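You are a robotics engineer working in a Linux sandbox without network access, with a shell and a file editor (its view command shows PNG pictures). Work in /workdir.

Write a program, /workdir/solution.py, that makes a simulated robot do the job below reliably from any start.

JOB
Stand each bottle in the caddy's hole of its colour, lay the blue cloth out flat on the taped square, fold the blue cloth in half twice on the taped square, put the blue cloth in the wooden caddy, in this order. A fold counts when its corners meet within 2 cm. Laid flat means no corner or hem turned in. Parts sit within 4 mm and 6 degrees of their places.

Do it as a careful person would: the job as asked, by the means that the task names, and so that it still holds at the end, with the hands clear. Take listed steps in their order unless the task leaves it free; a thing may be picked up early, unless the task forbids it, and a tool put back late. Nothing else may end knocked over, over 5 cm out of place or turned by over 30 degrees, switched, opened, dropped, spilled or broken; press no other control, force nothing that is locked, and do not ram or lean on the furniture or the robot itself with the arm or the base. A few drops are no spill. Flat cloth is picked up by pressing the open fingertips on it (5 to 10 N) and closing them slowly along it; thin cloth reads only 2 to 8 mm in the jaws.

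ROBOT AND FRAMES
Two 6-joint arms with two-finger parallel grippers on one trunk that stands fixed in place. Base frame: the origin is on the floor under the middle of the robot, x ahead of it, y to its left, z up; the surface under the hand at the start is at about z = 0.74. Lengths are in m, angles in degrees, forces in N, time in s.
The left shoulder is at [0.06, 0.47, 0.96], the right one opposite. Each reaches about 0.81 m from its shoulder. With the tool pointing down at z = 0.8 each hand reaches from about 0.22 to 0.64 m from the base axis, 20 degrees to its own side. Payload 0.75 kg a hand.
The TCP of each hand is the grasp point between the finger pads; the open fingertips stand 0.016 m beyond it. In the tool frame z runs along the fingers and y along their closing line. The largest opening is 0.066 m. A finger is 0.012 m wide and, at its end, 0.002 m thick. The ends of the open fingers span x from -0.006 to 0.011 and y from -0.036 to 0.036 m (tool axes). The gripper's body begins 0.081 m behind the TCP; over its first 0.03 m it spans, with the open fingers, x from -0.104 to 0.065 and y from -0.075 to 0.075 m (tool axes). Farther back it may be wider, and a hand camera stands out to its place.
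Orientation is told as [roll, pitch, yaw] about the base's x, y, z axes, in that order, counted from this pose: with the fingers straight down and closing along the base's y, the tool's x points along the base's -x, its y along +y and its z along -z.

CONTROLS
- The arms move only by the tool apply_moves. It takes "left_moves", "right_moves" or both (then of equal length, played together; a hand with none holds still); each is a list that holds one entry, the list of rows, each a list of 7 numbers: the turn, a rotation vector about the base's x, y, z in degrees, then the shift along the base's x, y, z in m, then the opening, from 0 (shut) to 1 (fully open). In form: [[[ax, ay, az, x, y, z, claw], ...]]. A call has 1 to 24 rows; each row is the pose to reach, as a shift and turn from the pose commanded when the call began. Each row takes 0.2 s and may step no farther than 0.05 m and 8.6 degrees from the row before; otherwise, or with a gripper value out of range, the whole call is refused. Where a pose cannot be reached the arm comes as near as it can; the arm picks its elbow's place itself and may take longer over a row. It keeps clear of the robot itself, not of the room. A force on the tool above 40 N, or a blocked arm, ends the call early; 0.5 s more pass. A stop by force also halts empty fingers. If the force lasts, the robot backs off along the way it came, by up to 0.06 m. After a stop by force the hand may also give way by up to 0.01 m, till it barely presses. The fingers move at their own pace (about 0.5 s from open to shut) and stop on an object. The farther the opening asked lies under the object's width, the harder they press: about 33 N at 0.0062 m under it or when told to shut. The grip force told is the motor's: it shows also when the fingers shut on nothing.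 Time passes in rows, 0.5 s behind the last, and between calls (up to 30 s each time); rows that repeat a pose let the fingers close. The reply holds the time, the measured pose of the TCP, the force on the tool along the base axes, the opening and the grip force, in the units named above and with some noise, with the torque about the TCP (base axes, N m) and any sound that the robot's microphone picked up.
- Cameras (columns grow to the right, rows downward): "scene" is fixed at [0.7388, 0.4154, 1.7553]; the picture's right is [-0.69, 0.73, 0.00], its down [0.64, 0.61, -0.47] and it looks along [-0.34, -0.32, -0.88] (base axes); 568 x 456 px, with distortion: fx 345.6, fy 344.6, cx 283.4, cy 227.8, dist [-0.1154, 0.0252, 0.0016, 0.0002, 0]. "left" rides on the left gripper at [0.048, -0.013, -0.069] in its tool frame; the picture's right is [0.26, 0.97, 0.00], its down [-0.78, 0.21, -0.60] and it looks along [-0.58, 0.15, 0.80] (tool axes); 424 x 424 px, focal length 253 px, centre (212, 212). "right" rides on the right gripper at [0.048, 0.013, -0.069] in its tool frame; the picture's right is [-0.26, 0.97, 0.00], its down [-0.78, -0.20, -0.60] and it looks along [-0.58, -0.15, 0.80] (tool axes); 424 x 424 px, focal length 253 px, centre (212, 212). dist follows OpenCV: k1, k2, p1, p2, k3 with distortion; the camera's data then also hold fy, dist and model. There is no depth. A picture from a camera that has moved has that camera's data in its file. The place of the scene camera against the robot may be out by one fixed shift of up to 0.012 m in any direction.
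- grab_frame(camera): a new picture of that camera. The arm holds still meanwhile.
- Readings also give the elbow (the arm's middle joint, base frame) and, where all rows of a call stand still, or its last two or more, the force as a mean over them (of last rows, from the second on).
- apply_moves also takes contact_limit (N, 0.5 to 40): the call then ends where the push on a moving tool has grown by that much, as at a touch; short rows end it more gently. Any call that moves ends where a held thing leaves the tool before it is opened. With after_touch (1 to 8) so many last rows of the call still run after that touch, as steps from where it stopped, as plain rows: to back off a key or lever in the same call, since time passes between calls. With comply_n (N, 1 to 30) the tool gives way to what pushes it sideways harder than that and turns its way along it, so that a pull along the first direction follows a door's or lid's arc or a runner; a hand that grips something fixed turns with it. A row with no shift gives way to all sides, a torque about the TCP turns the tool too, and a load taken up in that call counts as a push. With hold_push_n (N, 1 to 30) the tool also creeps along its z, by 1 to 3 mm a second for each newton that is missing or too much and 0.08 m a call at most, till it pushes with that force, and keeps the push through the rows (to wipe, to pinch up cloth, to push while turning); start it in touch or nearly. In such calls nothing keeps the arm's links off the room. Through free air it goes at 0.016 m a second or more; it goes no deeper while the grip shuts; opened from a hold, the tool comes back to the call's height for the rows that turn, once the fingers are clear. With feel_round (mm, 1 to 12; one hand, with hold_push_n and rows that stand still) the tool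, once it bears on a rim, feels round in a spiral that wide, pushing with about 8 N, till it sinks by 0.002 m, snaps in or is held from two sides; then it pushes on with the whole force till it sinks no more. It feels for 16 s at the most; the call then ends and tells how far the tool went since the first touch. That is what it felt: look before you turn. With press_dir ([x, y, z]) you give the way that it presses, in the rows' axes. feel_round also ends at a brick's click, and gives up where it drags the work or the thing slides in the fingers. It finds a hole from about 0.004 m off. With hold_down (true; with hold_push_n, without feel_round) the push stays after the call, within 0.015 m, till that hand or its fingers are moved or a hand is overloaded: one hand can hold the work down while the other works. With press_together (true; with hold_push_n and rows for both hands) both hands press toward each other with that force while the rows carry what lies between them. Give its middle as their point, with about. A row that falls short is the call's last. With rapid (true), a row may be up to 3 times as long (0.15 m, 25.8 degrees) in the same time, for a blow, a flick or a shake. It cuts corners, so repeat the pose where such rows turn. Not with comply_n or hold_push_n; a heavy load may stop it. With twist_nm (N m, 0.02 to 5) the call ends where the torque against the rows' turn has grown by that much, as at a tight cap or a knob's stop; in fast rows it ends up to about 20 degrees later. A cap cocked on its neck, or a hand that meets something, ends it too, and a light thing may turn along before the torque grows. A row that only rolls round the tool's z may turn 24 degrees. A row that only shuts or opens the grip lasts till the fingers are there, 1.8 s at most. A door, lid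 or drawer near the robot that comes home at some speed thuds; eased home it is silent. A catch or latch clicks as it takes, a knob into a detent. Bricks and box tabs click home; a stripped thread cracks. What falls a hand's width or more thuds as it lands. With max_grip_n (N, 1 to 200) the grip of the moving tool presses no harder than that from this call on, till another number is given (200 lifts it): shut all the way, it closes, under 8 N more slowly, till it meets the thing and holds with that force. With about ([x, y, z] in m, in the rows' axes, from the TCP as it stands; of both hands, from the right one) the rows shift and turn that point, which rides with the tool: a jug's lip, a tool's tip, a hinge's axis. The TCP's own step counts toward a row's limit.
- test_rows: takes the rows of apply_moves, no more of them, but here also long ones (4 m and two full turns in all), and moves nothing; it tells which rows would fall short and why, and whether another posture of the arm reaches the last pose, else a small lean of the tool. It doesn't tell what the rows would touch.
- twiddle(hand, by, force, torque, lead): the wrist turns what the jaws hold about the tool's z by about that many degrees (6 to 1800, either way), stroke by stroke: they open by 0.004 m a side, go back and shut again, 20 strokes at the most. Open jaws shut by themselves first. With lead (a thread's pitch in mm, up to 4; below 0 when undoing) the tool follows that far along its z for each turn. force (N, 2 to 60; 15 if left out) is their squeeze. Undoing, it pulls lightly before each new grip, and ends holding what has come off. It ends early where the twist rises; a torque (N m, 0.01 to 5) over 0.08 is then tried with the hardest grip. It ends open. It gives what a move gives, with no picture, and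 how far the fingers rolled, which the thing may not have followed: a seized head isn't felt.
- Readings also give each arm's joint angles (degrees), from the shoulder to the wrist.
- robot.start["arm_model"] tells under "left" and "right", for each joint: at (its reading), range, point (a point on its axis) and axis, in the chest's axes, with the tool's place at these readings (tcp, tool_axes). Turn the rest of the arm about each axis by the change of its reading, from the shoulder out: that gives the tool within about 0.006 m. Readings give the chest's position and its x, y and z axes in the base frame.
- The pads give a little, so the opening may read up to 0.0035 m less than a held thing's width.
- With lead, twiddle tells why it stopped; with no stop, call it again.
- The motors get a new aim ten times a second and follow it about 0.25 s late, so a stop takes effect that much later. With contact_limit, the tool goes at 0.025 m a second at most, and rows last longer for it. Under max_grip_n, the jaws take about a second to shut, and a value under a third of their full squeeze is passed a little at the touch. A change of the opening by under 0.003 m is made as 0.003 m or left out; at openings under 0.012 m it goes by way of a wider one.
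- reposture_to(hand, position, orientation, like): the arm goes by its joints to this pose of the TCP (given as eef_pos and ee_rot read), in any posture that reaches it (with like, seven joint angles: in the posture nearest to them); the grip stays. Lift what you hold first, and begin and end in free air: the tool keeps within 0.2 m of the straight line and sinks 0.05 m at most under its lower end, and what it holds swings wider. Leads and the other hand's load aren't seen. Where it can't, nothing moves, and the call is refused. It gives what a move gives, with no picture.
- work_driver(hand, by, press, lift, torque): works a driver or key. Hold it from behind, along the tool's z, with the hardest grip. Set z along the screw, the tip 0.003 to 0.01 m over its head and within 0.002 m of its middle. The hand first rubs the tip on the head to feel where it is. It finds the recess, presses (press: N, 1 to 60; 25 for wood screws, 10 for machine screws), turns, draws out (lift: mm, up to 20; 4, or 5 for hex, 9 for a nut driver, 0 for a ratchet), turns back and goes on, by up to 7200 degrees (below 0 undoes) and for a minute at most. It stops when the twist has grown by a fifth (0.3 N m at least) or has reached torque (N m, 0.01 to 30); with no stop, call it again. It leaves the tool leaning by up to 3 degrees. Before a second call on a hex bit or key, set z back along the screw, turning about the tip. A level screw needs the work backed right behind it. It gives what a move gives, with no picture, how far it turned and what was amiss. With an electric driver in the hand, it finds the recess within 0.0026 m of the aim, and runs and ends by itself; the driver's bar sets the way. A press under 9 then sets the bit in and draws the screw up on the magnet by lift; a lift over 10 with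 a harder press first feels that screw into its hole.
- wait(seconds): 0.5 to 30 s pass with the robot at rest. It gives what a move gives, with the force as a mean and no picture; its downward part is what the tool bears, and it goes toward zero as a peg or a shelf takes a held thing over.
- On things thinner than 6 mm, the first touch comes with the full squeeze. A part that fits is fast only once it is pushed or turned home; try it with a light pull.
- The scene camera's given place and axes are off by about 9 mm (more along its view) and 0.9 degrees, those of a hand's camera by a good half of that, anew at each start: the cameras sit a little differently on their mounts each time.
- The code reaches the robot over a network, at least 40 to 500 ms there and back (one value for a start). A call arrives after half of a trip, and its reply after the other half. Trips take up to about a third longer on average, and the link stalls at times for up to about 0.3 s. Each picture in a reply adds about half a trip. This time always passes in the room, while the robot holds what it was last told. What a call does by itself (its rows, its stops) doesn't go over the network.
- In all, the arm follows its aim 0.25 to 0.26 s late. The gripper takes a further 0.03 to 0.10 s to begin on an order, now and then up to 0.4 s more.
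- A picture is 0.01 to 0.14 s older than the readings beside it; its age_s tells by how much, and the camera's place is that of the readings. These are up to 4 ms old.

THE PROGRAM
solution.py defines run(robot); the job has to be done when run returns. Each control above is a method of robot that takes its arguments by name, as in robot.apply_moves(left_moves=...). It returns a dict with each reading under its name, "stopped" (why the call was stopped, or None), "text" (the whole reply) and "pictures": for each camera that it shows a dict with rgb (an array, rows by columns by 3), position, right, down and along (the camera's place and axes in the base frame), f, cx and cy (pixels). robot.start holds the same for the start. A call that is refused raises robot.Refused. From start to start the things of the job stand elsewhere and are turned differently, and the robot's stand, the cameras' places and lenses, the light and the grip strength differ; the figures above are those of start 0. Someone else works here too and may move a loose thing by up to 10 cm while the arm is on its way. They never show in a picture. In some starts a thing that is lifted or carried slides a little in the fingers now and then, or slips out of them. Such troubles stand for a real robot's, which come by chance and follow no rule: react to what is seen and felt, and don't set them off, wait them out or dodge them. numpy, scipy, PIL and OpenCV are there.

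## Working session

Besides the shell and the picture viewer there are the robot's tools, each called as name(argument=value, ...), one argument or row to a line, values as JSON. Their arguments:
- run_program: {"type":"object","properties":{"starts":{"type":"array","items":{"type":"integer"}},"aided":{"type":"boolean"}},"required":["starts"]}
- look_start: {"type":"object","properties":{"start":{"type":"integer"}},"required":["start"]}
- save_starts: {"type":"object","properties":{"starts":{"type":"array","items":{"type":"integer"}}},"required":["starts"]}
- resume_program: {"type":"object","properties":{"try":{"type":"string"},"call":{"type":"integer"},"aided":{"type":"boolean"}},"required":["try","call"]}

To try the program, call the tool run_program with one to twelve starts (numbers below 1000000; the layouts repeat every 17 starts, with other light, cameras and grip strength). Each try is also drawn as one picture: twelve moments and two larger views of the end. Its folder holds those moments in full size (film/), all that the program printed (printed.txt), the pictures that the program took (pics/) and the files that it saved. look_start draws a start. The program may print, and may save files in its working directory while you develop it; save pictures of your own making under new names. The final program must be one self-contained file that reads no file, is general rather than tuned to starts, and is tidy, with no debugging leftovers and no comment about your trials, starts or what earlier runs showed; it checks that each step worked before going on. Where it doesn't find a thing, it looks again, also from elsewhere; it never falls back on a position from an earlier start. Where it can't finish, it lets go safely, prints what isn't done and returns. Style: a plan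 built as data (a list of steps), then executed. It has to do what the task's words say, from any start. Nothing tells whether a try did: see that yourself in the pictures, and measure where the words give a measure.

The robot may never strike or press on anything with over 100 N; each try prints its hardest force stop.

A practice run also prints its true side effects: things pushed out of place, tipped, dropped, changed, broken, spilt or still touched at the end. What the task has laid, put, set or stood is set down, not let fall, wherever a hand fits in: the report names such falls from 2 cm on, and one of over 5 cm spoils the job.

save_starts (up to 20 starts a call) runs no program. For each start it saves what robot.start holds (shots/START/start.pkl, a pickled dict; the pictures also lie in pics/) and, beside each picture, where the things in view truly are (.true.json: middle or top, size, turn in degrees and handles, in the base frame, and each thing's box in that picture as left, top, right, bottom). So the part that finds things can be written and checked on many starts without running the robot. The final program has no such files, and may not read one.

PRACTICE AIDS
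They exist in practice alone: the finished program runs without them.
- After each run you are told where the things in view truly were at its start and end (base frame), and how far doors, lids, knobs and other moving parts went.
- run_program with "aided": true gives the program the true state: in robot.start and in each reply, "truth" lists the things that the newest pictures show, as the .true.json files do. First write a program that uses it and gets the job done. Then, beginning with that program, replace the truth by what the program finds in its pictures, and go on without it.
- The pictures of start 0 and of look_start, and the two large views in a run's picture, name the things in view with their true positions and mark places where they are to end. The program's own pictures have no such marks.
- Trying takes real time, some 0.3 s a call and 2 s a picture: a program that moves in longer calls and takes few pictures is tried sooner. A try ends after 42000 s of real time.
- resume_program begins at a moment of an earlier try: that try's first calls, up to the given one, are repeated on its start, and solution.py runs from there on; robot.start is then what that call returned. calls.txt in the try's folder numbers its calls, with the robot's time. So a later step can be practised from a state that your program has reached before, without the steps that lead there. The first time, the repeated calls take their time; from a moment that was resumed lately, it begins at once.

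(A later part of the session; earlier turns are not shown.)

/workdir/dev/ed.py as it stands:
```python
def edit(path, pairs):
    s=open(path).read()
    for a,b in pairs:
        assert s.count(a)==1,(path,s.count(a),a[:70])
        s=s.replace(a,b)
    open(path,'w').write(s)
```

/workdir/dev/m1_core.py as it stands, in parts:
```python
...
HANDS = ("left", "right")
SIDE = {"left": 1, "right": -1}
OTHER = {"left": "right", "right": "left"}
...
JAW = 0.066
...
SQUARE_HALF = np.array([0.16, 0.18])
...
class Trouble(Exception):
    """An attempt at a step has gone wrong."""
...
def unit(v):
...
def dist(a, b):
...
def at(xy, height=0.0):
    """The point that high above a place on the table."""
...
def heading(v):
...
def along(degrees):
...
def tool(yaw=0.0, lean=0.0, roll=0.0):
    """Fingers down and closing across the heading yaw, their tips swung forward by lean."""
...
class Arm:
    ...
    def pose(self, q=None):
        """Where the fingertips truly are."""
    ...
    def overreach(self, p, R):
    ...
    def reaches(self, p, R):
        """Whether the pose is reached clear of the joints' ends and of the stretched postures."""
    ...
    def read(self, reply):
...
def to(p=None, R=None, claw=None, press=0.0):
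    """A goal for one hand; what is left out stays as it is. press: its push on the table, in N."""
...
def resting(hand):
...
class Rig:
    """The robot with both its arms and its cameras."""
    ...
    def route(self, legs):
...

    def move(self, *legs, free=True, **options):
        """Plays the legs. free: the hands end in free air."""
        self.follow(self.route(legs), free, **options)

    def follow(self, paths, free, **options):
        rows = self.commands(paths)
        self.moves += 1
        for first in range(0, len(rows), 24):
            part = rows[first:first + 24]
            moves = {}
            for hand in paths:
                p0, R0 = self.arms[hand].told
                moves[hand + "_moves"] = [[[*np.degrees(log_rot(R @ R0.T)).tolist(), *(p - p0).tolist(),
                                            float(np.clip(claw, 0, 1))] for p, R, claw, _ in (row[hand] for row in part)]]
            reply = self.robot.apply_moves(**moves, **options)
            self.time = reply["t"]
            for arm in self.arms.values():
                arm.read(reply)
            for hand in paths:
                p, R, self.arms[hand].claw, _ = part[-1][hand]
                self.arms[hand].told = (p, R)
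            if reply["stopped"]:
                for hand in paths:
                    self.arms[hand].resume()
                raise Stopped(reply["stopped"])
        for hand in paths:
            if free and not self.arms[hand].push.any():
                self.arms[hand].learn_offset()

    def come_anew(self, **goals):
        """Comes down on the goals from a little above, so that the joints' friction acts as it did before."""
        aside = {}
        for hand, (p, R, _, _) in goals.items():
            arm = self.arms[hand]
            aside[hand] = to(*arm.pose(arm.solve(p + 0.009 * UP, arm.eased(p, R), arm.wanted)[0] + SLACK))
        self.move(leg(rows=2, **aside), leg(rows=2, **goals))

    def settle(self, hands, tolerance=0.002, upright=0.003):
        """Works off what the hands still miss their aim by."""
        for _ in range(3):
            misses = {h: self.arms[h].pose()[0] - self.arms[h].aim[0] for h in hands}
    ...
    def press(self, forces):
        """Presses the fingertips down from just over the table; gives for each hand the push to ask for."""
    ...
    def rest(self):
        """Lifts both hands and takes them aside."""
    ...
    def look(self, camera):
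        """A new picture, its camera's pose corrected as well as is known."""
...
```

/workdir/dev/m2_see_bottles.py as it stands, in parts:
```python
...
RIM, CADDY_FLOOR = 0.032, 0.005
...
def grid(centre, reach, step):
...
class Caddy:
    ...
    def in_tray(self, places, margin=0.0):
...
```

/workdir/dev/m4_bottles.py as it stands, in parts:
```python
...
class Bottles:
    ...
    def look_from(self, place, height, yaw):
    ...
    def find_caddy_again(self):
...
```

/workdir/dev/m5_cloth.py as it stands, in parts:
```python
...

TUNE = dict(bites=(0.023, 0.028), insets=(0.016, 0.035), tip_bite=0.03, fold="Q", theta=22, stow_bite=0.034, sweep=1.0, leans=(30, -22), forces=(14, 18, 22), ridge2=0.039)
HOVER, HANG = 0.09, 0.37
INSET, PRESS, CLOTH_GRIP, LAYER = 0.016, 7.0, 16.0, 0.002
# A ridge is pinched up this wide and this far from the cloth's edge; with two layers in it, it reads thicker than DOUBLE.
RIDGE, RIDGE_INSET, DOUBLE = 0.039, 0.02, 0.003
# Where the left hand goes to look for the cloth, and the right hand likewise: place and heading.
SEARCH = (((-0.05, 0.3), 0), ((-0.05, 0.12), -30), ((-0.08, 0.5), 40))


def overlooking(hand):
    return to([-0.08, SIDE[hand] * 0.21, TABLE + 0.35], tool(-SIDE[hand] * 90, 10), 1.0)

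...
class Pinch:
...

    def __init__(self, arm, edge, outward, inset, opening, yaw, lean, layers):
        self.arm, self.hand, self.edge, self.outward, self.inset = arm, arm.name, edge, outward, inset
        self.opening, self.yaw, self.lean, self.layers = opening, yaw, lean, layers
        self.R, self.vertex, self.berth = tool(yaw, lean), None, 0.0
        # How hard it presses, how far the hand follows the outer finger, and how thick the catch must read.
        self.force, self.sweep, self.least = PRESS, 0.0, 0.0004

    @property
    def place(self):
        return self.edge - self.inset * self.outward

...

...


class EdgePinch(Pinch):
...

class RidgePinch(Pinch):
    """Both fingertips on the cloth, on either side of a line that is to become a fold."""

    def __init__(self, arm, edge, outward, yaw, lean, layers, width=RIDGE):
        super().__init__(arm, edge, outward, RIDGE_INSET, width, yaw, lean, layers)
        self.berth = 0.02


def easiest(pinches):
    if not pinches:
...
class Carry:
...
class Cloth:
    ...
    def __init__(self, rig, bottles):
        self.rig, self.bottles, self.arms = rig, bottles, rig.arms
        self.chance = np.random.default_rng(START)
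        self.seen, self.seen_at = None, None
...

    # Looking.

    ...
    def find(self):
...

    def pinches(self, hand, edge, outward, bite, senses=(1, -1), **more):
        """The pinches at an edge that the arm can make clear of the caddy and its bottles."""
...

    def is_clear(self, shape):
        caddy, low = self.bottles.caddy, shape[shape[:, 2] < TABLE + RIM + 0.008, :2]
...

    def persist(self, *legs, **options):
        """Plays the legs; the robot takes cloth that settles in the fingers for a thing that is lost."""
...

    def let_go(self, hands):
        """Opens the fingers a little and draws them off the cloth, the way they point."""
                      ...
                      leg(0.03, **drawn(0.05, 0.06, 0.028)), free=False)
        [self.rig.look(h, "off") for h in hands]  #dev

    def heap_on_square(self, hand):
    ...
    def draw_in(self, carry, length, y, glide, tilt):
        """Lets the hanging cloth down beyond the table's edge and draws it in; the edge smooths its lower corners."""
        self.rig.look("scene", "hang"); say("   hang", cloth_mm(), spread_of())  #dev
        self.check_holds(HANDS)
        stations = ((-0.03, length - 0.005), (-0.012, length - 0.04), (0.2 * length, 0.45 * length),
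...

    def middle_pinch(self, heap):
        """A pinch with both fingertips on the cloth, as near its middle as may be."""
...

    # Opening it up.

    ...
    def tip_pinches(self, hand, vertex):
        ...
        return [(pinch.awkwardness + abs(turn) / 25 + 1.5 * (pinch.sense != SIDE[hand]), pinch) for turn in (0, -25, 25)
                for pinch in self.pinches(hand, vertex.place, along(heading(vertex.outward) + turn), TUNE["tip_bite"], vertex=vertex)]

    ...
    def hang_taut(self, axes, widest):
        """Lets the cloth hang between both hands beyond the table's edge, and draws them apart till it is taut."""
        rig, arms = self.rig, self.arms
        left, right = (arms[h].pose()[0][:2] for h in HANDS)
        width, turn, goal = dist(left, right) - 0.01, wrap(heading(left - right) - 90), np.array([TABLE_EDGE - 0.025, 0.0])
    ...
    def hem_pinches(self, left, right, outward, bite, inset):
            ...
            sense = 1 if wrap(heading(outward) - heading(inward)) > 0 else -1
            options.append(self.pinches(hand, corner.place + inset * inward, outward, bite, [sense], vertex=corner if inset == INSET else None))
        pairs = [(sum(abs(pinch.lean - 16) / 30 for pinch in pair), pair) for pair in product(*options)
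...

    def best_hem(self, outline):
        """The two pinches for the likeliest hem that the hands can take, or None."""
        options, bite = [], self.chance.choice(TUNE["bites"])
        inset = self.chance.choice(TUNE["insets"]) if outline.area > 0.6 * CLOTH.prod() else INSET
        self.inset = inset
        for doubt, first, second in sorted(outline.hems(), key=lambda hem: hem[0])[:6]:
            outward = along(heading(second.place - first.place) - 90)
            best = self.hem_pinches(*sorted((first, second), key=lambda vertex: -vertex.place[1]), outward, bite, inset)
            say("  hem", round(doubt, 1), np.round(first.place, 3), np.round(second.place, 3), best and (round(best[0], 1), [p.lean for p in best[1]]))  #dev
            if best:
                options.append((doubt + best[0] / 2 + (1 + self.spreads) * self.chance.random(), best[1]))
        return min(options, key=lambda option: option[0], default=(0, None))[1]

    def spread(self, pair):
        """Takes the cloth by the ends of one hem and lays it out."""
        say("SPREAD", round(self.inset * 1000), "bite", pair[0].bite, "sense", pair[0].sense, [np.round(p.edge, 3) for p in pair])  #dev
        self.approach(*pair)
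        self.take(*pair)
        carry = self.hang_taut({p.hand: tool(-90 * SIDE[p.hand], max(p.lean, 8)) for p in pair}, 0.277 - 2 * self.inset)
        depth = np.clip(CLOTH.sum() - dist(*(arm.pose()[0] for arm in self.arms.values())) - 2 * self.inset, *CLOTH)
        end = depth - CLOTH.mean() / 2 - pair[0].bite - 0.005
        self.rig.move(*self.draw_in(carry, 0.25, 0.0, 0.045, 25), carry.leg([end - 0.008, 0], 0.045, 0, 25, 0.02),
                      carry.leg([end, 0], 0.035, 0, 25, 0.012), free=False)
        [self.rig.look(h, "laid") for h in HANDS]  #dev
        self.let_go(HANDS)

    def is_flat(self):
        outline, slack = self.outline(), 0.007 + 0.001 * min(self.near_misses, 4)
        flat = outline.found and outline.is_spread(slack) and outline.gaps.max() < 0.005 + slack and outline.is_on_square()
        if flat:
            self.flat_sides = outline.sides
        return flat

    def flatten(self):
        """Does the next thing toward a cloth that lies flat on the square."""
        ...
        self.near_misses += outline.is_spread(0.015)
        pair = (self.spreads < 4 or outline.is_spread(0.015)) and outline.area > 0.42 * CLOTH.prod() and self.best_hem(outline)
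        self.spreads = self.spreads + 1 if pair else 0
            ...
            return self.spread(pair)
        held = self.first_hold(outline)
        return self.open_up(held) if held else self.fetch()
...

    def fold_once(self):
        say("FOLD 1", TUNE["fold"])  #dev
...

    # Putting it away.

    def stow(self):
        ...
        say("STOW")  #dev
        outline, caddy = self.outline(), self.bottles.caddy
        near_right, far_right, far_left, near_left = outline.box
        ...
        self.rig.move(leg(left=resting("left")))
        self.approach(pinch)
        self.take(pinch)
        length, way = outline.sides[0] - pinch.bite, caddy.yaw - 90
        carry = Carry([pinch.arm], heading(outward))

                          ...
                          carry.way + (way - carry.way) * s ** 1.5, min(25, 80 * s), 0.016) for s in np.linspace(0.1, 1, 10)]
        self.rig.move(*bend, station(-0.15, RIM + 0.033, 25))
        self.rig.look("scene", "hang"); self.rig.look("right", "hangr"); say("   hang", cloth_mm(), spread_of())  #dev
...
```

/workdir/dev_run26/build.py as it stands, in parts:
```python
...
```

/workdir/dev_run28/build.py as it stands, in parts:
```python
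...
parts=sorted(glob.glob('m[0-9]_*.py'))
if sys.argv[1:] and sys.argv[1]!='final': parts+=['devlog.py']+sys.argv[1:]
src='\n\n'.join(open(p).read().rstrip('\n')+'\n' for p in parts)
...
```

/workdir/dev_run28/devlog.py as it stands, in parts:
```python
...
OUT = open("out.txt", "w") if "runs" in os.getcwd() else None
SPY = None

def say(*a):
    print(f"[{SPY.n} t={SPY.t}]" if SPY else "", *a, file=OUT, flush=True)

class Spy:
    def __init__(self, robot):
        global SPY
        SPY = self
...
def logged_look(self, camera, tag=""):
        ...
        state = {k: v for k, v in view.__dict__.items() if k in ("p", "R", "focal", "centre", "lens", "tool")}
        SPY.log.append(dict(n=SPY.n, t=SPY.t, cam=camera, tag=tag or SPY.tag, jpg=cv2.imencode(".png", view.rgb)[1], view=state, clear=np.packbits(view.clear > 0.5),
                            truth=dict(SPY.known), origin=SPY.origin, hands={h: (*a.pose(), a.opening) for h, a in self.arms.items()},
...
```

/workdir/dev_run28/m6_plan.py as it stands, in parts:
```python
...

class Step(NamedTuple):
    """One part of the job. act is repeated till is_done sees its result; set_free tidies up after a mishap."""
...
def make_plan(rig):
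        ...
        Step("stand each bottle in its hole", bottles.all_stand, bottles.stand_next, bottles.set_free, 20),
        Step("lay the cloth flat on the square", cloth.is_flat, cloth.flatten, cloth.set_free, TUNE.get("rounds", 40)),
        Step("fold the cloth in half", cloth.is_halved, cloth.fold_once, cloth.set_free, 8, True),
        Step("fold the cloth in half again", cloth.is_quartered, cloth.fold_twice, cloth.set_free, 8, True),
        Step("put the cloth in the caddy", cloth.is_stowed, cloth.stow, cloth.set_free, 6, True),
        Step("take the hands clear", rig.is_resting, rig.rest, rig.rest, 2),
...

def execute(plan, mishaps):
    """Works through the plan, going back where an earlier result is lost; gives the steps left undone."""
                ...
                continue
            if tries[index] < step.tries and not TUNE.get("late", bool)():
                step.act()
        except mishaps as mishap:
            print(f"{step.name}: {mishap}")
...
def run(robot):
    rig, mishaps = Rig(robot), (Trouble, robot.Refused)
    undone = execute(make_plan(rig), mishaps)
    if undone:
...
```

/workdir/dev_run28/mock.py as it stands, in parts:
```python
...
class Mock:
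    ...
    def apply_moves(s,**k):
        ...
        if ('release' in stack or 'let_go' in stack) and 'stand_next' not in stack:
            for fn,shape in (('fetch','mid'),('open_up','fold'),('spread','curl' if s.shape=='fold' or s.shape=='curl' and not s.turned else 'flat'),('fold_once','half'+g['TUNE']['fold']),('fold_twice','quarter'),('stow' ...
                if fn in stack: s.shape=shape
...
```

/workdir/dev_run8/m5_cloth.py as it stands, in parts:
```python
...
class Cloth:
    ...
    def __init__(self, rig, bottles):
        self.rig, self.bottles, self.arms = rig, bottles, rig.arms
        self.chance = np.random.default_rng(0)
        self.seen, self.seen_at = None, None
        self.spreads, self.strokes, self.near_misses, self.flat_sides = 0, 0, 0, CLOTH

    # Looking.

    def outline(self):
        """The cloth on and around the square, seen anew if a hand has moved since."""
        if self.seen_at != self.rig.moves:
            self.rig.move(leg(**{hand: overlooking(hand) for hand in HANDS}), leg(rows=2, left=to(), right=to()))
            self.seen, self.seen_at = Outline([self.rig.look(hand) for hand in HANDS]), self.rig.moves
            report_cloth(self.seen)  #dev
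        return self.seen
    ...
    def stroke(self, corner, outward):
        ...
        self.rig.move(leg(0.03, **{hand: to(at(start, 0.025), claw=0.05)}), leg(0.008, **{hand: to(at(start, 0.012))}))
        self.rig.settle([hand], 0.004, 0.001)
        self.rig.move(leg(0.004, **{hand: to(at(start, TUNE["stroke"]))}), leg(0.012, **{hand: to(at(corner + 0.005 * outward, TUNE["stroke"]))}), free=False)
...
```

```bash
cd /workdir/dev && rm -rf ../dev_run32 && cp -r ../dev ../dev_run32 && python3 - <<'E'
from ed import edit
s=open('m5_cloth.py').read()
def swap(a,b,new):
    global s
    i=s.index(a); j=s.index(b,i) if b else len(s); s=s[:i]+new+s[j:]
swap("TUNE = dict(","# Where the left hand goes",'''HOVER, HANG = 0.09, 0.37
PRESS, FIRM_PRESS, CLOTH_GRIP, LAYER = 7.0, 15.0, 16.0, 0.002
LEANS = (0, 8, 16, 24, 32, -8, -16)
# A hem is taken this near its corners, or else farther along it.
NEAR_CORNER, OFF_CORNER = 0.016, 0.035
# A ridge is pinched up that far from the cloth's edge and that wide; the later ones are tried after a miss.
RIDGES = ((0.02, 0.039), (0.028, 0.046), (0.013, 0.039), (0.02, 0.054))
# The first fold is laid down turned by so much, so that both arms reach the second.
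FOLD_HEADING = -22.0
''')
swap("    def __init__(self, arm, edge, outward, inset, opening, yaw, lean, layers):","    @property\n    def place",'''    def __init__(self, arm, edge, outward, inset, opening, yaw, lean, layers):
        self.arm, self.hand, self.edge, self.outward, self.inset = arm, arm.name, edge, outward, inset
        self.opening, self.yaw, self.lean, self.layers = opening, yaw, lean, layers
        self.R, self.vertex, self.berth = tool(yaw, lean), None, 0.0
        # How hard it presses, how far the hand follows the outer finger, and how thick the catch must read.
        self.force, self.sweep, self.least = PRESS, 0.0, 0.0004

''')
swap("class RidgePinch","def easiest",'''class RidgePinch(Pinch):
    """Both fingertips on the cloth, on either side of a line that is to become a fold."""

    def __init__(self, arm, edge, outward, ridge, yaw, lean, layers):
        super().__init__(arm, edge, outward, *ridge, yaw, lean, layers)
        self.berth, self.force = 0.02, PRESS if layers == 1 else FIRM_PRESS


''')
swap("        self.chance = np.random","    # Looking.",'''        self.chance = np.random.default_rng(0)
        self.chance = np.random.default_rng(START)  #dev
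        self.seen, self.seen_at, self.flat_sides = None, None, CLOTH
        # In a row: pinches that caught nothing, spreads, and spreads that came out nearly flat.
        self.misses, self.spreads, self.near_misses = 0, 0, 0

    @property
    def leniency(self):
        """How much more than at first a result may be off, once the work has gone on for long."""
        return 0.006 * max(0.0, self.rig.time / 1000 - 1.8)

''')
swap("    def pinches(self","    def is_clear",'''    def feasible(self, pinches):
        """Those of the pinches that the arm can make clear of the caddy and its bottles."""
        return [pinch for pinch in pinches if pinch.place[0] > TABLE_EDGE + 0.02 and self.is_clear(pinch.shape)
                and all(pinch.arm.reaches(at(pinch.place, height), pinch.R) for height in (0, 0.04))]

    def pinches(self, hand, edge, outward, bite, senses=(1, -1), **more):
        return self.feasible(EdgePinch(self.arms[hand], edge, outward, bite, sense, lean, **more)
                             for sense, lean in product(senses, LEANS))

''')
swap("    def persist(self","    def let_go",'''    def move(self, *legs, free=True, **options):
        """Plays the legs with cloth in the fingers, and goes on where the robot takes its settling for a loss."""
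        paths = self.rig.route(legs)
        for _ in range(4):
            try:
                return self.rig.follow(paths, free, **options)
            except Stopped as stop:
                if "left the tool" not in str(stop):
                    raise
            gaps = sum(cdist([self.arms[hand].aim[0]], [waypoint[0] for waypoint in path])[0] for hand, path in paths.items())
            paths = {hand: path[-1 - gaps[::-1].argmin():] for hand, path in paths.items()}
        raise Trouble("the cloth keeps slipping")

    def take(self, *pinches):
        """Presses the open fingertips down, shuts them slowly and lifts a little."""
        rig, hands = self.rig, [pinch.hand for pinch in pinches]

        def goals(height=0.0, shut=0.0, push=None):
            floors = {p: p.layers * LAYER / 2 + CADDY_FLOOR * self.bottles.caddy.in_tray(p.place) for p in pinches}
            return {p.hand: to(at(p.place - p.sweep * shut * p.opening / 2 * p.outward, floors[p] + height), p.R,
                               (1 - shut) * p.opening / JAW, push[p.hand] if push else 0.0) for p in pinches}

        self.misses += 1
        rig.move(leg(0.03, **goals(0.02)), leg(0.01, **goals(0.007)))
        rig.settle(hands, 0.0015)
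        rig.move(leg(**goals()), free=False)
        push = rig.press({p.hand: p.force for p in pinches})
        start = {p.hand: (p.arm.pose()[0], p.arm.force[2]) for p in pinches}  #dev
        self.move(leg(rows=5, **goals(0.0, 1 - 0.013 / min(p.opening for p in pinches), push)), free=False, max_grip_n=200)
        light = {p.hand: push[p.hand] * PRESS / p.force for p in pinches}
        for share in (1.0, 0.5, 0.0):
            shut = goals(0.0, 1.0, {hand: share * light[hand] for hand in hands})
            self.move(leg(**shut), leg(rows=2, **shut), free=False, max_grip_n=CLOTH_GRIP)
            if all(p.arm.opening < 0.003 + p.layers * LAYER for p in pinches):
                break
            say("   reshut", [p.arm.opening for p in pinches])  #dev
        for p in pinches:  #dev
            say("   shut", p.hand, "lean", p.lean, "op", round(p.arm.opening * 1000, 1), "grip", p.arm.grip, "off", np.round((start[p.hand][0] - at(p.place)) * 1000, 1), "slid", np.round((p.arm.pose()[0] - start[p.hand][0])[:2] * 1000, 1), "F", start[p.hand][1], p.arm.force[2])  #dev
        if not all(p.arm.opening > p.least for p in pinches):
            rig.move(leg(rows=5, **goals(push=light)), leg(**goals(push=light)), leg(0.015, **goals(0.03)), free=False)
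            raise Trouble("the fingers have not caught the cloth")
        self.move(leg(0.012, rows=2, **{h: to(at(self.arms[h].pose()[0], 0.026), claw=0.0) for h in hands}))
        for pinch in pinches:  #dev
            TUNE["pics"] and (rig.look(pinch.hand, "up"), report_hold(pinch))  #dev
        self.check_holds(hands)
        self.misses = 0

''')
swap("    def middle_pinch","    # Opening it up",'''    def middle_pinch(self, heap, whim):
        """A pinch with both fingertips on the cloth, as near its middle as may be. whim: a shift and a turn off that."""
        spots = [spot for spot in grid(heap.centre, 0.16, 0.02) if heap.depth(spot) > 0.012]
        for spot in sorted(spots, key=lambda spot: dist(spot, heap.centre + whim[:2])):
            arm = self.arms[HANDS[int(spot[1] < 0)]]
            for turn in (0, -45, 45):
                yaw = arm.facing(spot) + whim[2] + turn
                options = self.feasible(Pinch(arm, spot, along(yaw + 90), 0.0, JAW, yaw, lean, 3) for lean in LEANS)
                if options:
                    return easiest(options)
        raise Trouble("the cloth is out of reach")

    def fetch(self):
        """Takes the cloth by its middle and lays it on the square."""
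        whim = self.chance.uniform(-1, 1, 3) * [0.03, 0.03, 80] * (self.misses > 0)
        pinch = self.middle_pinch(self.find(), whim)
        for height in (0.22, 0.14):
            hand = pinch.hand
            self.rig.move(leg(**{hand: to(at(pinch.place, height), pinch.R, 1.0), OTHER[hand]: resting(OTHER[hand])}),
                          leg(**{hand: to()}))
            heap = Outline([self.rig.look(hand)], pinch.place, 0.22)
            if not heap.found:
                raise Trouble("the cloth is not where it was")
            pinch = self.middle_pinch(heap, whim)
        if self.misses or self.bottles.caddy.in_tray(pinch.place):
            pinch.force = FIRM_PRESS
        say("FETCH", pinch.hand, pinch.place)  #dev
        self.rig.move(leg(**{pinch.hand: to(at(pinch.place, HOVER), pinch.R, 1.0)}))
        self.take(pinch)
        self.heap_on_square(pinch.hand)

''')
swap("    def best_hem","    def flatten",'''    def best_hem(self, outline):
        """The two pinches for the likeliest hem that the hands can take, and how far from its ends they are; or None."""
        options, bite = [], self.chance.choice((0.023, 0.028))
        inset = self.chance.choice((NEAR_CORNER, OFF_CORNER)) if outline.area > 0.6 * CLOTH.prod() else NEAR_CORNER
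        for doubt, first, second in sorted(outline.hems(), key=lambda hem: hem[0])[:6]:
            outward = along(heading(second.place - first.place) - 90)
            best = self.hem_pinches(*sorted((first, second), key=lambda vertex: -vertex.place[1]), outward, bite, inset)
            say("  hem", round(doubt, 1), np.round(first.place, 3), np.round(second.place, 3), best and (round(best[0], 1), [p.lean for p in best[1]]))  #dev
            if best:
                options.append((doubt + best[0] / 2 + (1 + self.spreads) * self.chance.random(), (best[1], inset)))
        return min(options, key=lambda option: option[0], default=(0, None))[1]

    def spread(self, pair, inset):
        """Takes the cloth by the ends of one hem and lays it out."""
        pair[0].force = pair[1].force = self.chance.choice(TUNE["hem_forces"])  #dev
        say("SPREAD", round(inset * 1000), "bite", pair[0].bite, "sense", pair[0].sense, "force", pair[0].force, [np.round(p.edge, 3) for p in pair])  #dev
        self.approach(*pair)
        self.take(*pair)
        carry = self.hang_taut({p.hand: tool(-90 * SIDE[p.hand], max(p.lean, 8)) for p in pair}, 0.277 - 2 * inset)
        depth = np.clip(CLOTH.sum() - dist(*(arm.pose()[0] for arm in self.arms.values())) - 2 * inset, *CLOTH)
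        end = depth - CLOTH.mean() / 2 - pair[0].bite - 0.005
        self.move(*self.draw_in(carry, 0.25, 0.0, 0.045, 25), carry.leg([end - 0.008, 0], 0.045, 0, 25, 0.02),
                  carry.leg([end, 0], 0.035, 0, 25, 0.012), free=False)
        self.let_go(HANDS)

    def is_flat(self):
        outline, slack = self.outline(), 0.007 + 0.001 * min(self.near_misses, 3) + self.leniency / 3
        slack += TUNE["loose"] / 4  #dev
        flat = outline.found and outline.is_spread(slack) and outline.gaps.max() < 0.005 + slack and outline.is_on_square()
        if flat:
            self.flat_sides = outline.sides
        return flat

''')
swap("        pair = (self.spreads < 4","        held = self.first_hold",'''        hem = (self.spreads < 4 or outline.is_spread(0.015)) and outline.area > 0.42 * CLOTH.prod() and self.best_hem(outline)
        self.spreads = self.spreads + 1 if hem else 0
        if hem:
            return self.spread(*hem)
''')
swap("    def fold_once","    # Putting it away",'''    def first_fold_place(self):
        """Where the middle of the halved cloth is to lie: on the square, and within the right arm's reach."""
        place, arm = np.array([-0.055, -0.022]), self.arms["right"]
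        beyond = arm.overreach(at(place + 0.044 * along(FOLD_HEADING)), tool(FOLD_HEADING, -8)) + 0.004
        return place - np.clip(beyond, 0.0, 0.03) * along(arm.facing(place))

    def fold_once(self):
        say("FOLD 1", "Q")  #dev
        outline, ridge = self.outline(), RIDGES[self.misses % len(RIDGES)]
        near_right, far_right, far_left, near_left = outline.box
        left, right = (near_left + far_left) / 2, (near_right + far_right) / 2
        across = unit(left - right)
        pair = (RidgePinch(self.arms["left"], left, across, ridge, heading(-across), 16, 1),
                RidgePinch(self.arms["right"], right, -across, ridge, heading(across), 16, 1))
        self.approach(*pair)
        self.take(*pair)
        self.spreads = self.near_misses = 0
        carry, length = Carry(self.arms.values(), heading(across) - 90, 0.004), (outline.sides[0] - ridge[1]) / 2
        on = np.array([TABLE_EDGE + length, -0.025])
        end = self.first_fold_place() + (outline.sides[0] / 4 - ridge[1] / 2 + 0.004) * along(FOLD_HEADING)
        self.move(*carry.hoist(0.14, np.array([TABLE_EDGE - 0.033, on[1]]), 0, 25))
        self.move(*self.draw_in(carry, length, on[1], 0.02, 25),
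                  *(carry.leg(on + s * (end - on), 0.02, s * FOLD_HEADING, 25, 0.018) for s in (0.3, 0.6, 0.94)),
                  carry.leg(end, 0.008, FOLD_HEADING, 25, 0.008), free=False)
        self.let_go(HANDS)

    def is_folded(self, outline, parts, slack):
        """Whether the outline is that of the flat cloth divided into parts; layers that do not meet make it larger."""
        if not outline.found:
            return False
        slack += self.leniency
        slack += TUNE["loose"]  #dev
        excess = np.sort(outline.sides) - np.sort(self.flat_sides / parts)
        say("   excess", parts, np.round(excess * 1000, 1), "fill", round(outline.area / outline.sides.prod(), 3), "gaps", np.round(outline.gaps * 1000))  #dev
        return excess.sum() < slack and np.abs(excess).max() < slack + 0.004 and outline.area > 0.85 * outline.sides.prod()

    def is_halved(self):
        outline = self.outline()
        return self.is_folded(outline, [2, 1], 0.009) and (np.abs(outline.centre) < SQUARE_HALF - 0.06).all()

    def fold_twice(self):
        """The left hand pinches the two hems, the right hand the first fold; they lean apart so as not to touch."""
        outline, ridge = self.outline(), RIDGES[self.misses % len(RIDGES)]
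        middles = (outline.box + np.roll(outline.box, 1, 0)) / 2
        ends = middles[::2] if dist(*middles[::2]) < dist(*middles[1::2]) else middles[1::2]
        hems, fold = sorted(ends, key=lambda end: end @ [1, -1])
        way = unit(fold - hems)
        # The half that ends on top is drawn out a little in laying it down.
        shift = 0.004 * along(heading(way) - 90)
        trial = {k: self.chance.choice(TUNE[k]) for k in ("shift", "lean", "force", "ridge")}  #dev
        shift, ridge = shift * trial["shift"], RIDGES[(self.misses + trial["ridge"]) % len(RIDGES)]  #dev
        for lean in (-8, -2, 4, 10):
            lean = max(lean, trial["lean"])  #dev
            pair = (RidgePinch(self.arms["left"], hems + shift, -way, ridge, heading(way), 30 + lean, 2),
                    RidgePinch(self.arms["right"], fold + shift, way, ridge, heading(way), lean, 2))
            if pair[1].arm.reaches(at(pair[1].place), pair[1].R):
                break
        # Two layers in the fingers read about twice as thick as one.
        pair[0].least = (0.0039, 0.0039, 0.0033, 0.0033, 0.0004)[min(self.misses, 4)]
        pair[0].least = (0.0033, 0.0033, 0.0004)[min(self.misses, 2)] if TUNE["loose"] else pair[0].least  #dev
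        pair[0].force = pair[1].force = trial["force"]  #dev
        say("FOLD 2", np.round(hems, 3), np.round(fold, 3), round(heading(way)), "lean", lean, "ridge", ridge, "shift", trial["shift"], "force", trial["force"])  #dev
        self.approach(*pair)
        self.take(*pair)
        length, carry = (outline.sides.max() - ridge[1]) / 2, Carry(self.arms.values(), heading(-way) - 90, 0.004)
        self.move(*carry.hoist(length + 0.03, np.array([TABLE_EDGE - 0.033, 0.0]), 0, 25))
        self.move(*self.draw_in(carry, length, 0.0, 0.022, 25), carry.leg([-0.006, 0], 0.022, 0, 25, 0.018),
                  carry.leg([0, 0], 0.011, 0, 25, 0.008), free=False)
        self.let_go(HANDS)

    def is_quartered(self):
        return self.is_folded(self.outline(), [2, 2], 0.007)

''')
swap("        outline, caddy = self.outline(), self.bottles.caddy","        self.approach(pinch)\n        self.take(pinch)\n        length, way",'''        near_right, far_right, far_left, near_left = self.outline().box
        edge, outward = (far_left + far_right) / 2, unit(far_right - near_right)
        TUNE["pics"] and close_up(self, near_left, "corner")  #dev
        self.rig.move(leg(left=resting("left")))
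        self.bottles.find_caddy_again()
        caddy = self.bottles.caddy
        pinch = easiest(self.pinches("right", edge, outward, 0.034, [-1], layers=4, margin=0.01))
        pinch.sweep = 1.0
''')
swap("        length, way = outline.sides[0] - pinch.bite","        carry = Carry([pinch.arm]",'''        length, way = dist(far_right, near_right) - pinch.bite, caddy.yaw - 90
''')
swap("        self.rig.move(*bend, station(-0.15","",'''        self.move(*bend, station(-0.15, RIM + 0.033, 25))
        TUNE["pics"] and (self.rig.look("right", "hangr"), say("   hang", cloth_mm(), spread_of()))  #dev
        self.check_holds(["right"])
        self.move(station(-0.09, RIM + 0.033, 25), station(-0.03, 0.042, 25), station(length / 2 - 0.016, 0.03, 25),
                  station(length / 2 - 0.008, CADDY_FLOOR + 0.01, 25, 0.008), free=False)
        self.let_go(["right"])

    def is_stowed(self):
        """Whether the cloth lies in the tray, and is still folded as it was."""
        if self.seen_at == self.rig.moves and self.outline().area > HEAP_AREA and self.outline().is_on_square():
            return False
        caddy = self.bottles.caddy
        views = [self.bottles.look_from(caddy.tray - 0.06 * along(yaw), 0.26, yaw) for yaw in (caddy.yaw - 90, caddy.yaw + 90)]
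        outline = Outline(views, caddy.tray, 0.2, CADDY_FLOOR + LAYER)
        SPY.log[-1]["tag"], SPY.log[-2]["tag"] = "end", "end2"; say("END", cloth_mm(), spread_of(), outline.found and (np.round(outline.sides, 3), np.round(outline.gaps, 3)))  #dev
        TUNE["pics"] and outline.found and close_up(self, outline.box[2], "corner2")  #dev
        return self.is_folded(outline, [2, 2], 0.012) and caddy.in_tray(outline.points, 0.004).all()
''')
s=s.replace('TUNE["tip_bite"]','0.03').replace("if inset == INSET else","if inset == NEAR_CORNER else")
s=s.replace('''        [self.rig.look(h, "off") for h in hands]  #dev\n''','').replace('''        self.rig.look("scene", "hang"); say("   hang", cloth_mm(), spread_of())  #dev\n''','')
open('m5_cloth.py','w').write(s)
E
grep -n "rig.move" m5_cloth.py | cut -c1-150
```

```text
114:        if self.seen_at != self.rig.moves:
115:            self.rig.move(leg(**{hand: overlooking(hand) for hand in HANDS}), leg(rows=2, left=to(), right=to()))
116:            self.seen, self.seen_at = Outline([self.rig.look(hand) for hand in HANDS]), self.rig.moves
126:            self.rig.move(leg(**{h: to(at(np.array(place) * [1, SIDE[h]], 0.35), tool(SIDE[h] * yaw), 1.0) for h in HANDS}),
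175:        self.rig.move(leg(**{p.hand: to(at(p.place + p.berth * p.outward, HOVER), p.R, 1.0) for p in pinches}),
203:        rig.move(leg(0.03, **goals(0.02)), leg(0.01, **goals(0.007)))
205:        rig.move(leg(**goals()), free=False)
219:            rig.move(leg(rows=5, **goals(push=light)), leg(**goals(push=light)), leg(0.015, **goals(0.03)), free=False)
234:        self.rig.move(leg(rows=2, **drawn(0, 0.002, 0.012)), leg(**{h: to() for h in hands}), leg(0.012, **drawn(0.035, 0.002, 0.012)),
240:        self.rig.move(leg(0.03, **{hand: to(at(self.arms[hand].aim[0], 0.3))}), leg(**{OTHER[hand]: resting(OTHER[hand])}),
252:            self.rig.move(leg(rows=2, **{h: to(claw=max(self.arms[h].claw, 0.5)) for h in empty}), leg(0.03, **empty))
258:            self.rig.move(leg(0.03, **{h: to(places[h] + np.r_[shift / 2, 0]) for h in holding}),
289:            self.rig.move(leg(**{hand: to(at(pinch.place, height), pinch.R, 1.0), OTHER[hand]: resting(OTHER[hand])}),
298:        self.rig.move(leg(**{pinch.hand: to(at(pinch.place, HOVER), pinch.R, 1.0)}))
310:        self.rig.move(leg(**{hand: to(at((self.arms[hand].aim[0][:2] + start) / 2, 0.25)), other: resting(other)}),
314:        self.rig.move(leg(**{other: overlooking(other)}), leg(**{other: to()}))
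350:        self.rig.move(leg(**{OTHER[held.hand]: resting(OTHER[held.hand])}))
363:        self.rig.move(*self.draw_in(carry, 0.25, 0.0, 0.04, 0), carry.leg([0.11, 0], 0.03, 0), free=False)
380:        rig.move(leg(0.03, **pair((left + right) / 2, 0.14, 0.0)), leg(**pair((left + right) / 4 + 0.3 * goal, 0.24, 0.5)),
385:            rig.move(leg(rows=2, **pair(goal, 0.29)), free=False)
532:        self.rig.move(leg(left=resting("left")))
558:        if self.seen_at == self.rig.moves and self.outline().area > HEAP_AREA and self.outline().is_on_square():
```

```bash
cd /workdir/dev && python3 - <<'E'
from ed import edit
import re
s=open('m5_cloth.py').read()
s=s.replace("self.rig.move(","self.move(")
s=re.sub(r"(?<![.\w])rig\.move\(","self.move(",s)
s=s.replace("        rig, arms = self.rig, self.arms\n        left, right = (arms","        arms = self.arms\n        left, right = (arms")
s=s.replace("rig, hands = self.rig, [pinch.hand for pinch in pinches]","hands = [pinch.hand for pinch in pinches]").replace("        rig.settle(","        self.rig.settle(").replace("push = rig.press(","push = self.rig.press(").replace("(rig.look(pinch.hand","(self.rig.look(pinch.hand")
# realign continuation lines of self.move(...)
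out=[];shift=False
for l in s.split('\n'):
    if shift and l.startswith(' '*(col+4)) and not l.startswith(' '*(col+5)): l=l[4:]
    elif shift and l.startswith(' '*(col-1)) and not l.startswith(' '*col): l=' '+l
    m=re.match(r'( +)self\.move\(',l)
    if m: col=len(m[0]); shift=True
    if not l.rstrip().endswith(','): shift=False
    out.append(l)
open('m5_cloth.py','w').write('\n'.join(out))
edit('m6_plan.py',[
('TUNE.get("rounds", 40)','60'),
('cloth.set_free, 8, True),\n        Step("fold the cloth in half again", cloth.is_quartered, cloth.fold_twice, cloth.set_free, 8, True)','cloth.set_free, 18, True),\n        Step("fold the cloth in half again", cloth.is_quartered, cloth.fold_twice, cloth.set_free, 30, True)'),
('cloth.stow, cloth.set_free, 6, True','cloth.stow, cloth.set_free, 12, True'),
('def execute(plan, mishaps):','def execute(plan, mishaps, in_time):'),
('''            if tries[index] < step.tries and not TUNE.get("late", bool)():
                step.act()
''','''            if tries[index] >= step.tries or not in_time():
                break
            step.act()
'''),
('execute(make_plan(rig), mishaps)','execute(make_plan(rig), mishaps, lambda: rig.time < TIME_LIMIT)'),
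('class Step(NamedTuple):','TIME_LIMIT = 3800.0\n\n\nclass Step(NamedTuple):'),
])
edit('devlog.py',[("SPY = None\n",'''SPY = None
TUNE = dict(pics=False, loose=0.0, hem_forces=[7.0], shift=[1.0], lean=[-8], force=[15.0], ridge=[0])

def close_up(cloth, corner, tag):
    hand, yaw = ("left", -45) if tag == "corner" else ("right", -100)
    cloth.rig.move(leg(**{hand: to(at(corner + 0.012 * along(yaw), 0.09), tool(yaw), 1.0)}), leg(**{hand: to()}))
    cloth.rig.look(hand, tag)
''')])
edit('mock.py',[("'half'+g['TUNE']['fold']","'halfQ'")])
E
cat > e13.py <<'E'
@harness
def run(robot):
    t0 = time.time()
    TUNE.update(pics=True, loose=0.012, hem_forces=[7.0, 11.0], shift=[0.0, 1.0, 1.0, 2.0], lean=[-8, -8, -2], force=[13.0, 16.0, 19.0], ridge=[0, 0, 1, 2, 3])
    rig, mishaps = Rig(robot), (Trouble, robot.Refused)
    plan, in_time = make_plan(rig), lambda: time.time() - t0 < 9000
    undone = execute(plan, mishaps, in_time)
    while not undone and in_time() and not os.environ.get("V"):
        say("AGAIN")
        undone = execute(plan[2:], mishaps, in_time)
    rig.rest()
E
python3 build.py e13.py && V=0 timeout 550 python3 mock.py 2>&1 | grep -v "settle\|hold\|ring\|rated\|press\|stretch\|hem \|entered\|bottom\|in hole" | cut -c1-170 | tail -70
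```

```text
['m1_core.py', 'm2_see_bottles.py', 'm3_see_cloth.py', 'm4_bottles.py', 'm5_cloth.py', 'm6_plan.py', 'devlog.py', 'e13.py'] 2232 lines
[17 t=18.0] BOTTLES caddy [-0.0673 -0.3501] 0.0 btvw true [-0.0675 -0.35    0.756 ] stood {} loose {'teal': ([0.1, 0.4], 0.0, 0), 'black': ([-0.1, 0.0], 0.0, 0), 'white':
[19 t=20.3] close white 28 [0.9 0.4] 0.61 true ([0.7, 0.5], 0.0, 0)
[36 t=44.5] BOTTLES caddy [-0.0673 -0.3501] 0.0 btvw true [-0.0675 -0.35    0.756 ] stood {'white': ([-8.3, 267.4], 0.0, 0)} loose {'teal': ([0.1, 0.4], 0.0, 0), 'black':
[38 t=47.4] close violet 87 [0.3 1.1] 0.76 true ([0.3, 0.5], 0.0, 0)
[57 t=71.7] BOTTLES caddy [-0.0676 -0.3502] 0.3 btvw true [-0.0675 -0.35    0.756 ] stood {'violet': ([79.3, -92.3], 0.0, 0), 'white': ([-9.0, 267.4], 0.0, 0)} loose {'te
[59 t=73.8] close teal 43 [1.7 0.2] 0.7 true ([1.8, 0.6], 0.0, 0)
[86 t=105.7] BOTTLES caddy [-0.0677 -0.3502] 0.5 btvw true [-0.0675 -0.35    0.756 ] stood {'teal': ([86.5, 82.0], 0.0, 0), 'violet': ([79.1, -92.3], 0.0, 0), 'white': ([
[88 t=108.2] close black 71 [0.8 1.2] 0.69 true ([0.8, 1.0], 0.0, 0)
[107 t=132.5] BOTTLES caddy [-0.0678 -0.3503] 0.5 btvw true [-0.0675 -0.35    0.756 ] stood {'teal': ([86.4, 81.9], 0.0, 0), 'violet': ([79.0, -92.4], 0.0, 0), 'white': (
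[107 t=132.5] DONE stand each bottle in its hole
[110 t=135.6] SURVEY open 0.31 [[195, 316, 1], [242, 260, 3], [117, 376, 34], [111, 421, 1]] area 0.12 [[116, 84], -4, [8, 16, 1, 8]]
[115 t=141.6] FETCH left [0.1943 0.3094]
[122 t=151.3]    shut left lean 8 op 3.5 grip 10 off [-10.7   3.    0.1] slid [-3.7  1. ] F 9.390115357645065 10.675522638943555
[126 t=160.8]    set [[195, 316, 1], [242, 260, 3], [117, 376, 34], [111, 421, 1]] [73, 104, 134, 173, 208, 56] tilt [[2.0, -2.0]]
[130 t=166.0] SURVEY open 0.31 [[195, 316, 1], [242, 260, 3], [117, 376, 34], [111, 421, 1]] area 0.22 [[121, 137], -12, [1, 13, 1, 9]]
[130 t=166.0] OPEN UP right [-0.06  -0.048] 0.3
[133 t=173.8]    vertex shift right [-0.3 -1.1]
[139 t=182.4]    shut right lean 0 op 3.5 grip 10 off [-5.8 -7.3 -0.1] slid [-3.5 -4.6] F 8.39765631466853 9.899209404487783
[145 t=196.4] TRAIL 0.335 (array([-0.125, -0.078]), 0.252, 85, 1.4)
[147 t=199.7]    vertex shift left [-0.3 -1.1]
[152 t=207.0]    shut left lean 8 op 3.5 grip 10 off [-2.9  6.4 -0. ] slid [-2.1  4.9] F 8.039746100586617 10.028096577062337
[166 t=229.1]    set [[195, 316, 1], [242, 260, 3], [117, 376, 34], [111, 421, 1]] [73, 104, 134, 173, 208, 56] tilt [[0.0, -0.0], [0.0, 0.0]]
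[170 t=235.3] SURVEY open 0.31 [[195, 316, 1], [242, 260, 3], [117, 376, 34], [111, 421, 1]] area 0.67 [[261, 266], 32, [3, 138, 1, 3]]
[170 t=235.3] SPREAD 35 bite 0.028 sense -1 force 7.0 [array([-0.106, -0.015]), array([-0.004, -0.179])]
[172 t=238.8]    edge shift left [-0.]
[173 t=238.8]    edge shift right [-0.001]
[180 t=249.1]    shut left lean 24 op 3.5 grip 10 off [-7.7 14.6  0. ] slid [0. 0.] F 10.698734858900202 10.698734853606615
[180 t=249.1]    shut right lean 16 op 3.5 grip 10 off [-11.3  -7.5  -0.1] slid [-2.9 -1.8] F 8.9736117609968 9.655420422966696
[187 t=262.0]    set [[195, 316, 1], [242, 260, 3], [117, 376, 34], [111, 421, 1]] [73, 104, 134, 173, 208, 56] tilt [[-17.0, -29.0], [-14.0, 24.0]]
[191 t=267.0] SURVEY open 0.31 [[195, 316, 1], [242, 260, 3], [117, 376, 34], [111, 421, 1]] area 1.01 [[269, 268], 0, [18, 3, 3, 3]]
[191 t=267.0] SPREAD 16 bite 0.023 sense 1 force 11.0 [array([0.123, 0.117]), array([ 0.123, -0.117])]
[193 t=270.7]    edge shift left [0.001]
[194 t=270.7]    edge shift right [0.001]
[200 t=279.7]    shut left lean 24 op 3.5 grip 10 off [-14.3   8.7   0.2] slid [ 3.9 -2.5] F 14.094278424312876 10.568194694689367
[200 t=279.7]    shut right lean 24 op 3.5 grip 10 off [-14.3  -8.7  -0.1] slid [4.  2.5] F 14.06505411832206 10.511052202600688
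[207 t=293.0]    set [[195, 316, 1], [242, 260, 3], [117, 376, 34], [111, 421, 1]] [73, 104, 134, 173, 208, 56] tilt [[-17.0, -28.0], [-17.0, 28.0]]
[211 t=298.0] SURVEY open 0.31 [[195, 316, 1], [242, 260, 3], [117, 376, 34], [111, 421, 1]] area 1.01 [[269, 268], 0, [2, 2, 4, 3]]
[211 t=298.0] DONE lay the cloth flat on the square
[211 t=298.0]    excess [2, 1] [133.2   1.2] fill 0.986 gaps [2. 2. 4. 3.]
[211 t=298.0] FOLD 1 Q
[213 t=301.3]    edge shift left [0.001]
[214 t=301.3]    edge shift right [0.001]
[221 t=311.6]    shut left lean 16 op 3.5 grip 10 off [-8.9  7.7  0.2] slid [-0. -0.] F 9.250279187612096 9.250274926195498
[221 t=311.6]    shut right lean 16 op 3.5 grip 10 off [-8.9 -7.7  0.1] slid [-0. -0.] F 9.251863443831773 9.251859313478114
[227 t=324.8]    set [[195, 316, 1], [242, 260, 3], [117, 376, 34], [111, 421, 1]] [73, 104, 134, 173, 208, 56] tilt [[-18.0, -16.0], [-16.0, 24.0]]
[231 t=330.0] SURVEY open 0.31 [[195, 316, 1], [242, 260, 3], [117, 376, 34], [111, 421, 1]] area 0.49 [[130, 269], -22, [4, 4, 3, 5]]
[231 t=330.0]    excess [2, 1] [-4.3  1.1] fill 0.977 gaps [4. 4. 3. 5.]
[231 t=330.0] DONE fold the cloth in half
[231 t=330.0]    excess [2, 2] [ -3.7 134.3] fill 0.977 gaps [4. 4. 3. 5.]
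[231 t=330.0]    excess [2, 1] [-4.3  1.1] fill 0.977 gaps [4. 4. 3. 5.]
[231 t=330.0] FOLD 2 [-0.115  0.003] [ 0.005 -0.046] -22 lean -8 ridge (0.028, 0.046) shift 0.0 force 13.0
[233 t=334.9]    edge shift left [-0.]
[234 t=334.9]    edge shift right [-0.001]
[241 t=345.2]    shut left lean 22 op 3.5 grip 10 off [-8.3 16.7  0.3] slid [ 3.9 -7.9] F 14.688562535553793 9.040769710697491
[241 t=345.2]    shut right lean -8 op 3.5 grip 10 off [-13.7 -16.1   0.1] slid [4.6 5.4] F 15.364598543018568 10.270703902716624
[246 t=357.3]    set [[195, 316, 1], [242, 260, 3], [117, 376, 34], [111, 421, 1]] [73, 104, 134, 173, 208, 56] tilt [[-23.0, -22.0], [-22.0, 11.0]]
[251 t=366.6] SURVEY open 0.31 [[195, 316, 1], [242, 260, 3], [117, 376, 34], [111, 421, 1]] area 0.25 [[138, 128], 0, [2, 3, 3, 2]]
[251 t=366.6]    excess [2, 2] [-5.8  3.4] fill 0.985 gaps [2. 3. 3. 2.]
[251 t=366.6] DONE fold the cloth in half again
[251 t=366.6]    excess [2, 2] [-5.8  3.4] fill 0.985 gaps [2. 3. 3. 2.]
[251 t=366.6] STOW
[260 t=382.3]    edge shift right [-0.001]
[266 t=390.9]    shut right lean 16 op 3.5 grip 10 off [-8.7 -9.8  0.1] slid [-15.6   6.7] F 10.126825663959213 0
[271 t=398.8]    hang [[195, 316, 1], [242, 260, 3], [117, 376, 34], [111, 421, 1]] [73, 104, 134, 173, 208, 56]
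[272 t=403.3]    set [[195, 316, 1], [242, 260, 3], [117, 376, 34], [111, 421, 1]] [73, 104, 134, 173, 208, 56] tilt [[16.0, 29.0]]
[278 t=416.3] END [[195, 316, 1], [242, 260, 3], [117, 376, 34], [111, 421, 1]] [73, 104, 134, 173, 208, 56] (array([0.126, 0.122]), array([0.002, 0.001, 0.002, 0.001]))
[281 t=423.5]    excess [2, 2] [-12.3  -8.8] fill 0.99 gaps [2. 1. 2. 1.]
[281 t=423.5] DONE put the cloth in the caddy
[282 t=429.4] DONE take the hands clear
[283 t=430.5] real seconds 50
```

```bash
cd /workdir/dev && sed -i 's/cv2.imencode(".png", view.rgb)\[1\]/cv2.imencode(".jpg", view.rgb, [cv2.IMWRITE_JPEG_QUALITY, 96, cv2.IMWRITE_JPEG_SAMPLING_FACTOR, cv2.IMWRITE_JPEG_SAMPLING_FACTOR_444])[1]/' devlog.py && python3 build.py e13.py && V=0 timeout 550 python3 mock.py 2>&1 | tail -2; df -h /workdir | tail -1; free -m
```

```text
['m1_core.py', 'm2_see_bottles.py', 'm3_see_cloth.py', 'm4_bottles.py', 'm5_cloth.py', 'm6_plan.py', 'devlog.py', 'e13.py'] 2232 lines
[282 t=429.4] DONE take the hands clear
[283 t=430.5] real seconds 47
/dev/vda        252G  7.5G   74G  10% /
               total        used        free      shared  buff/cache   available
Mem:            3984         373        3393          13         464        3611
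Swap:              0           0           0
```

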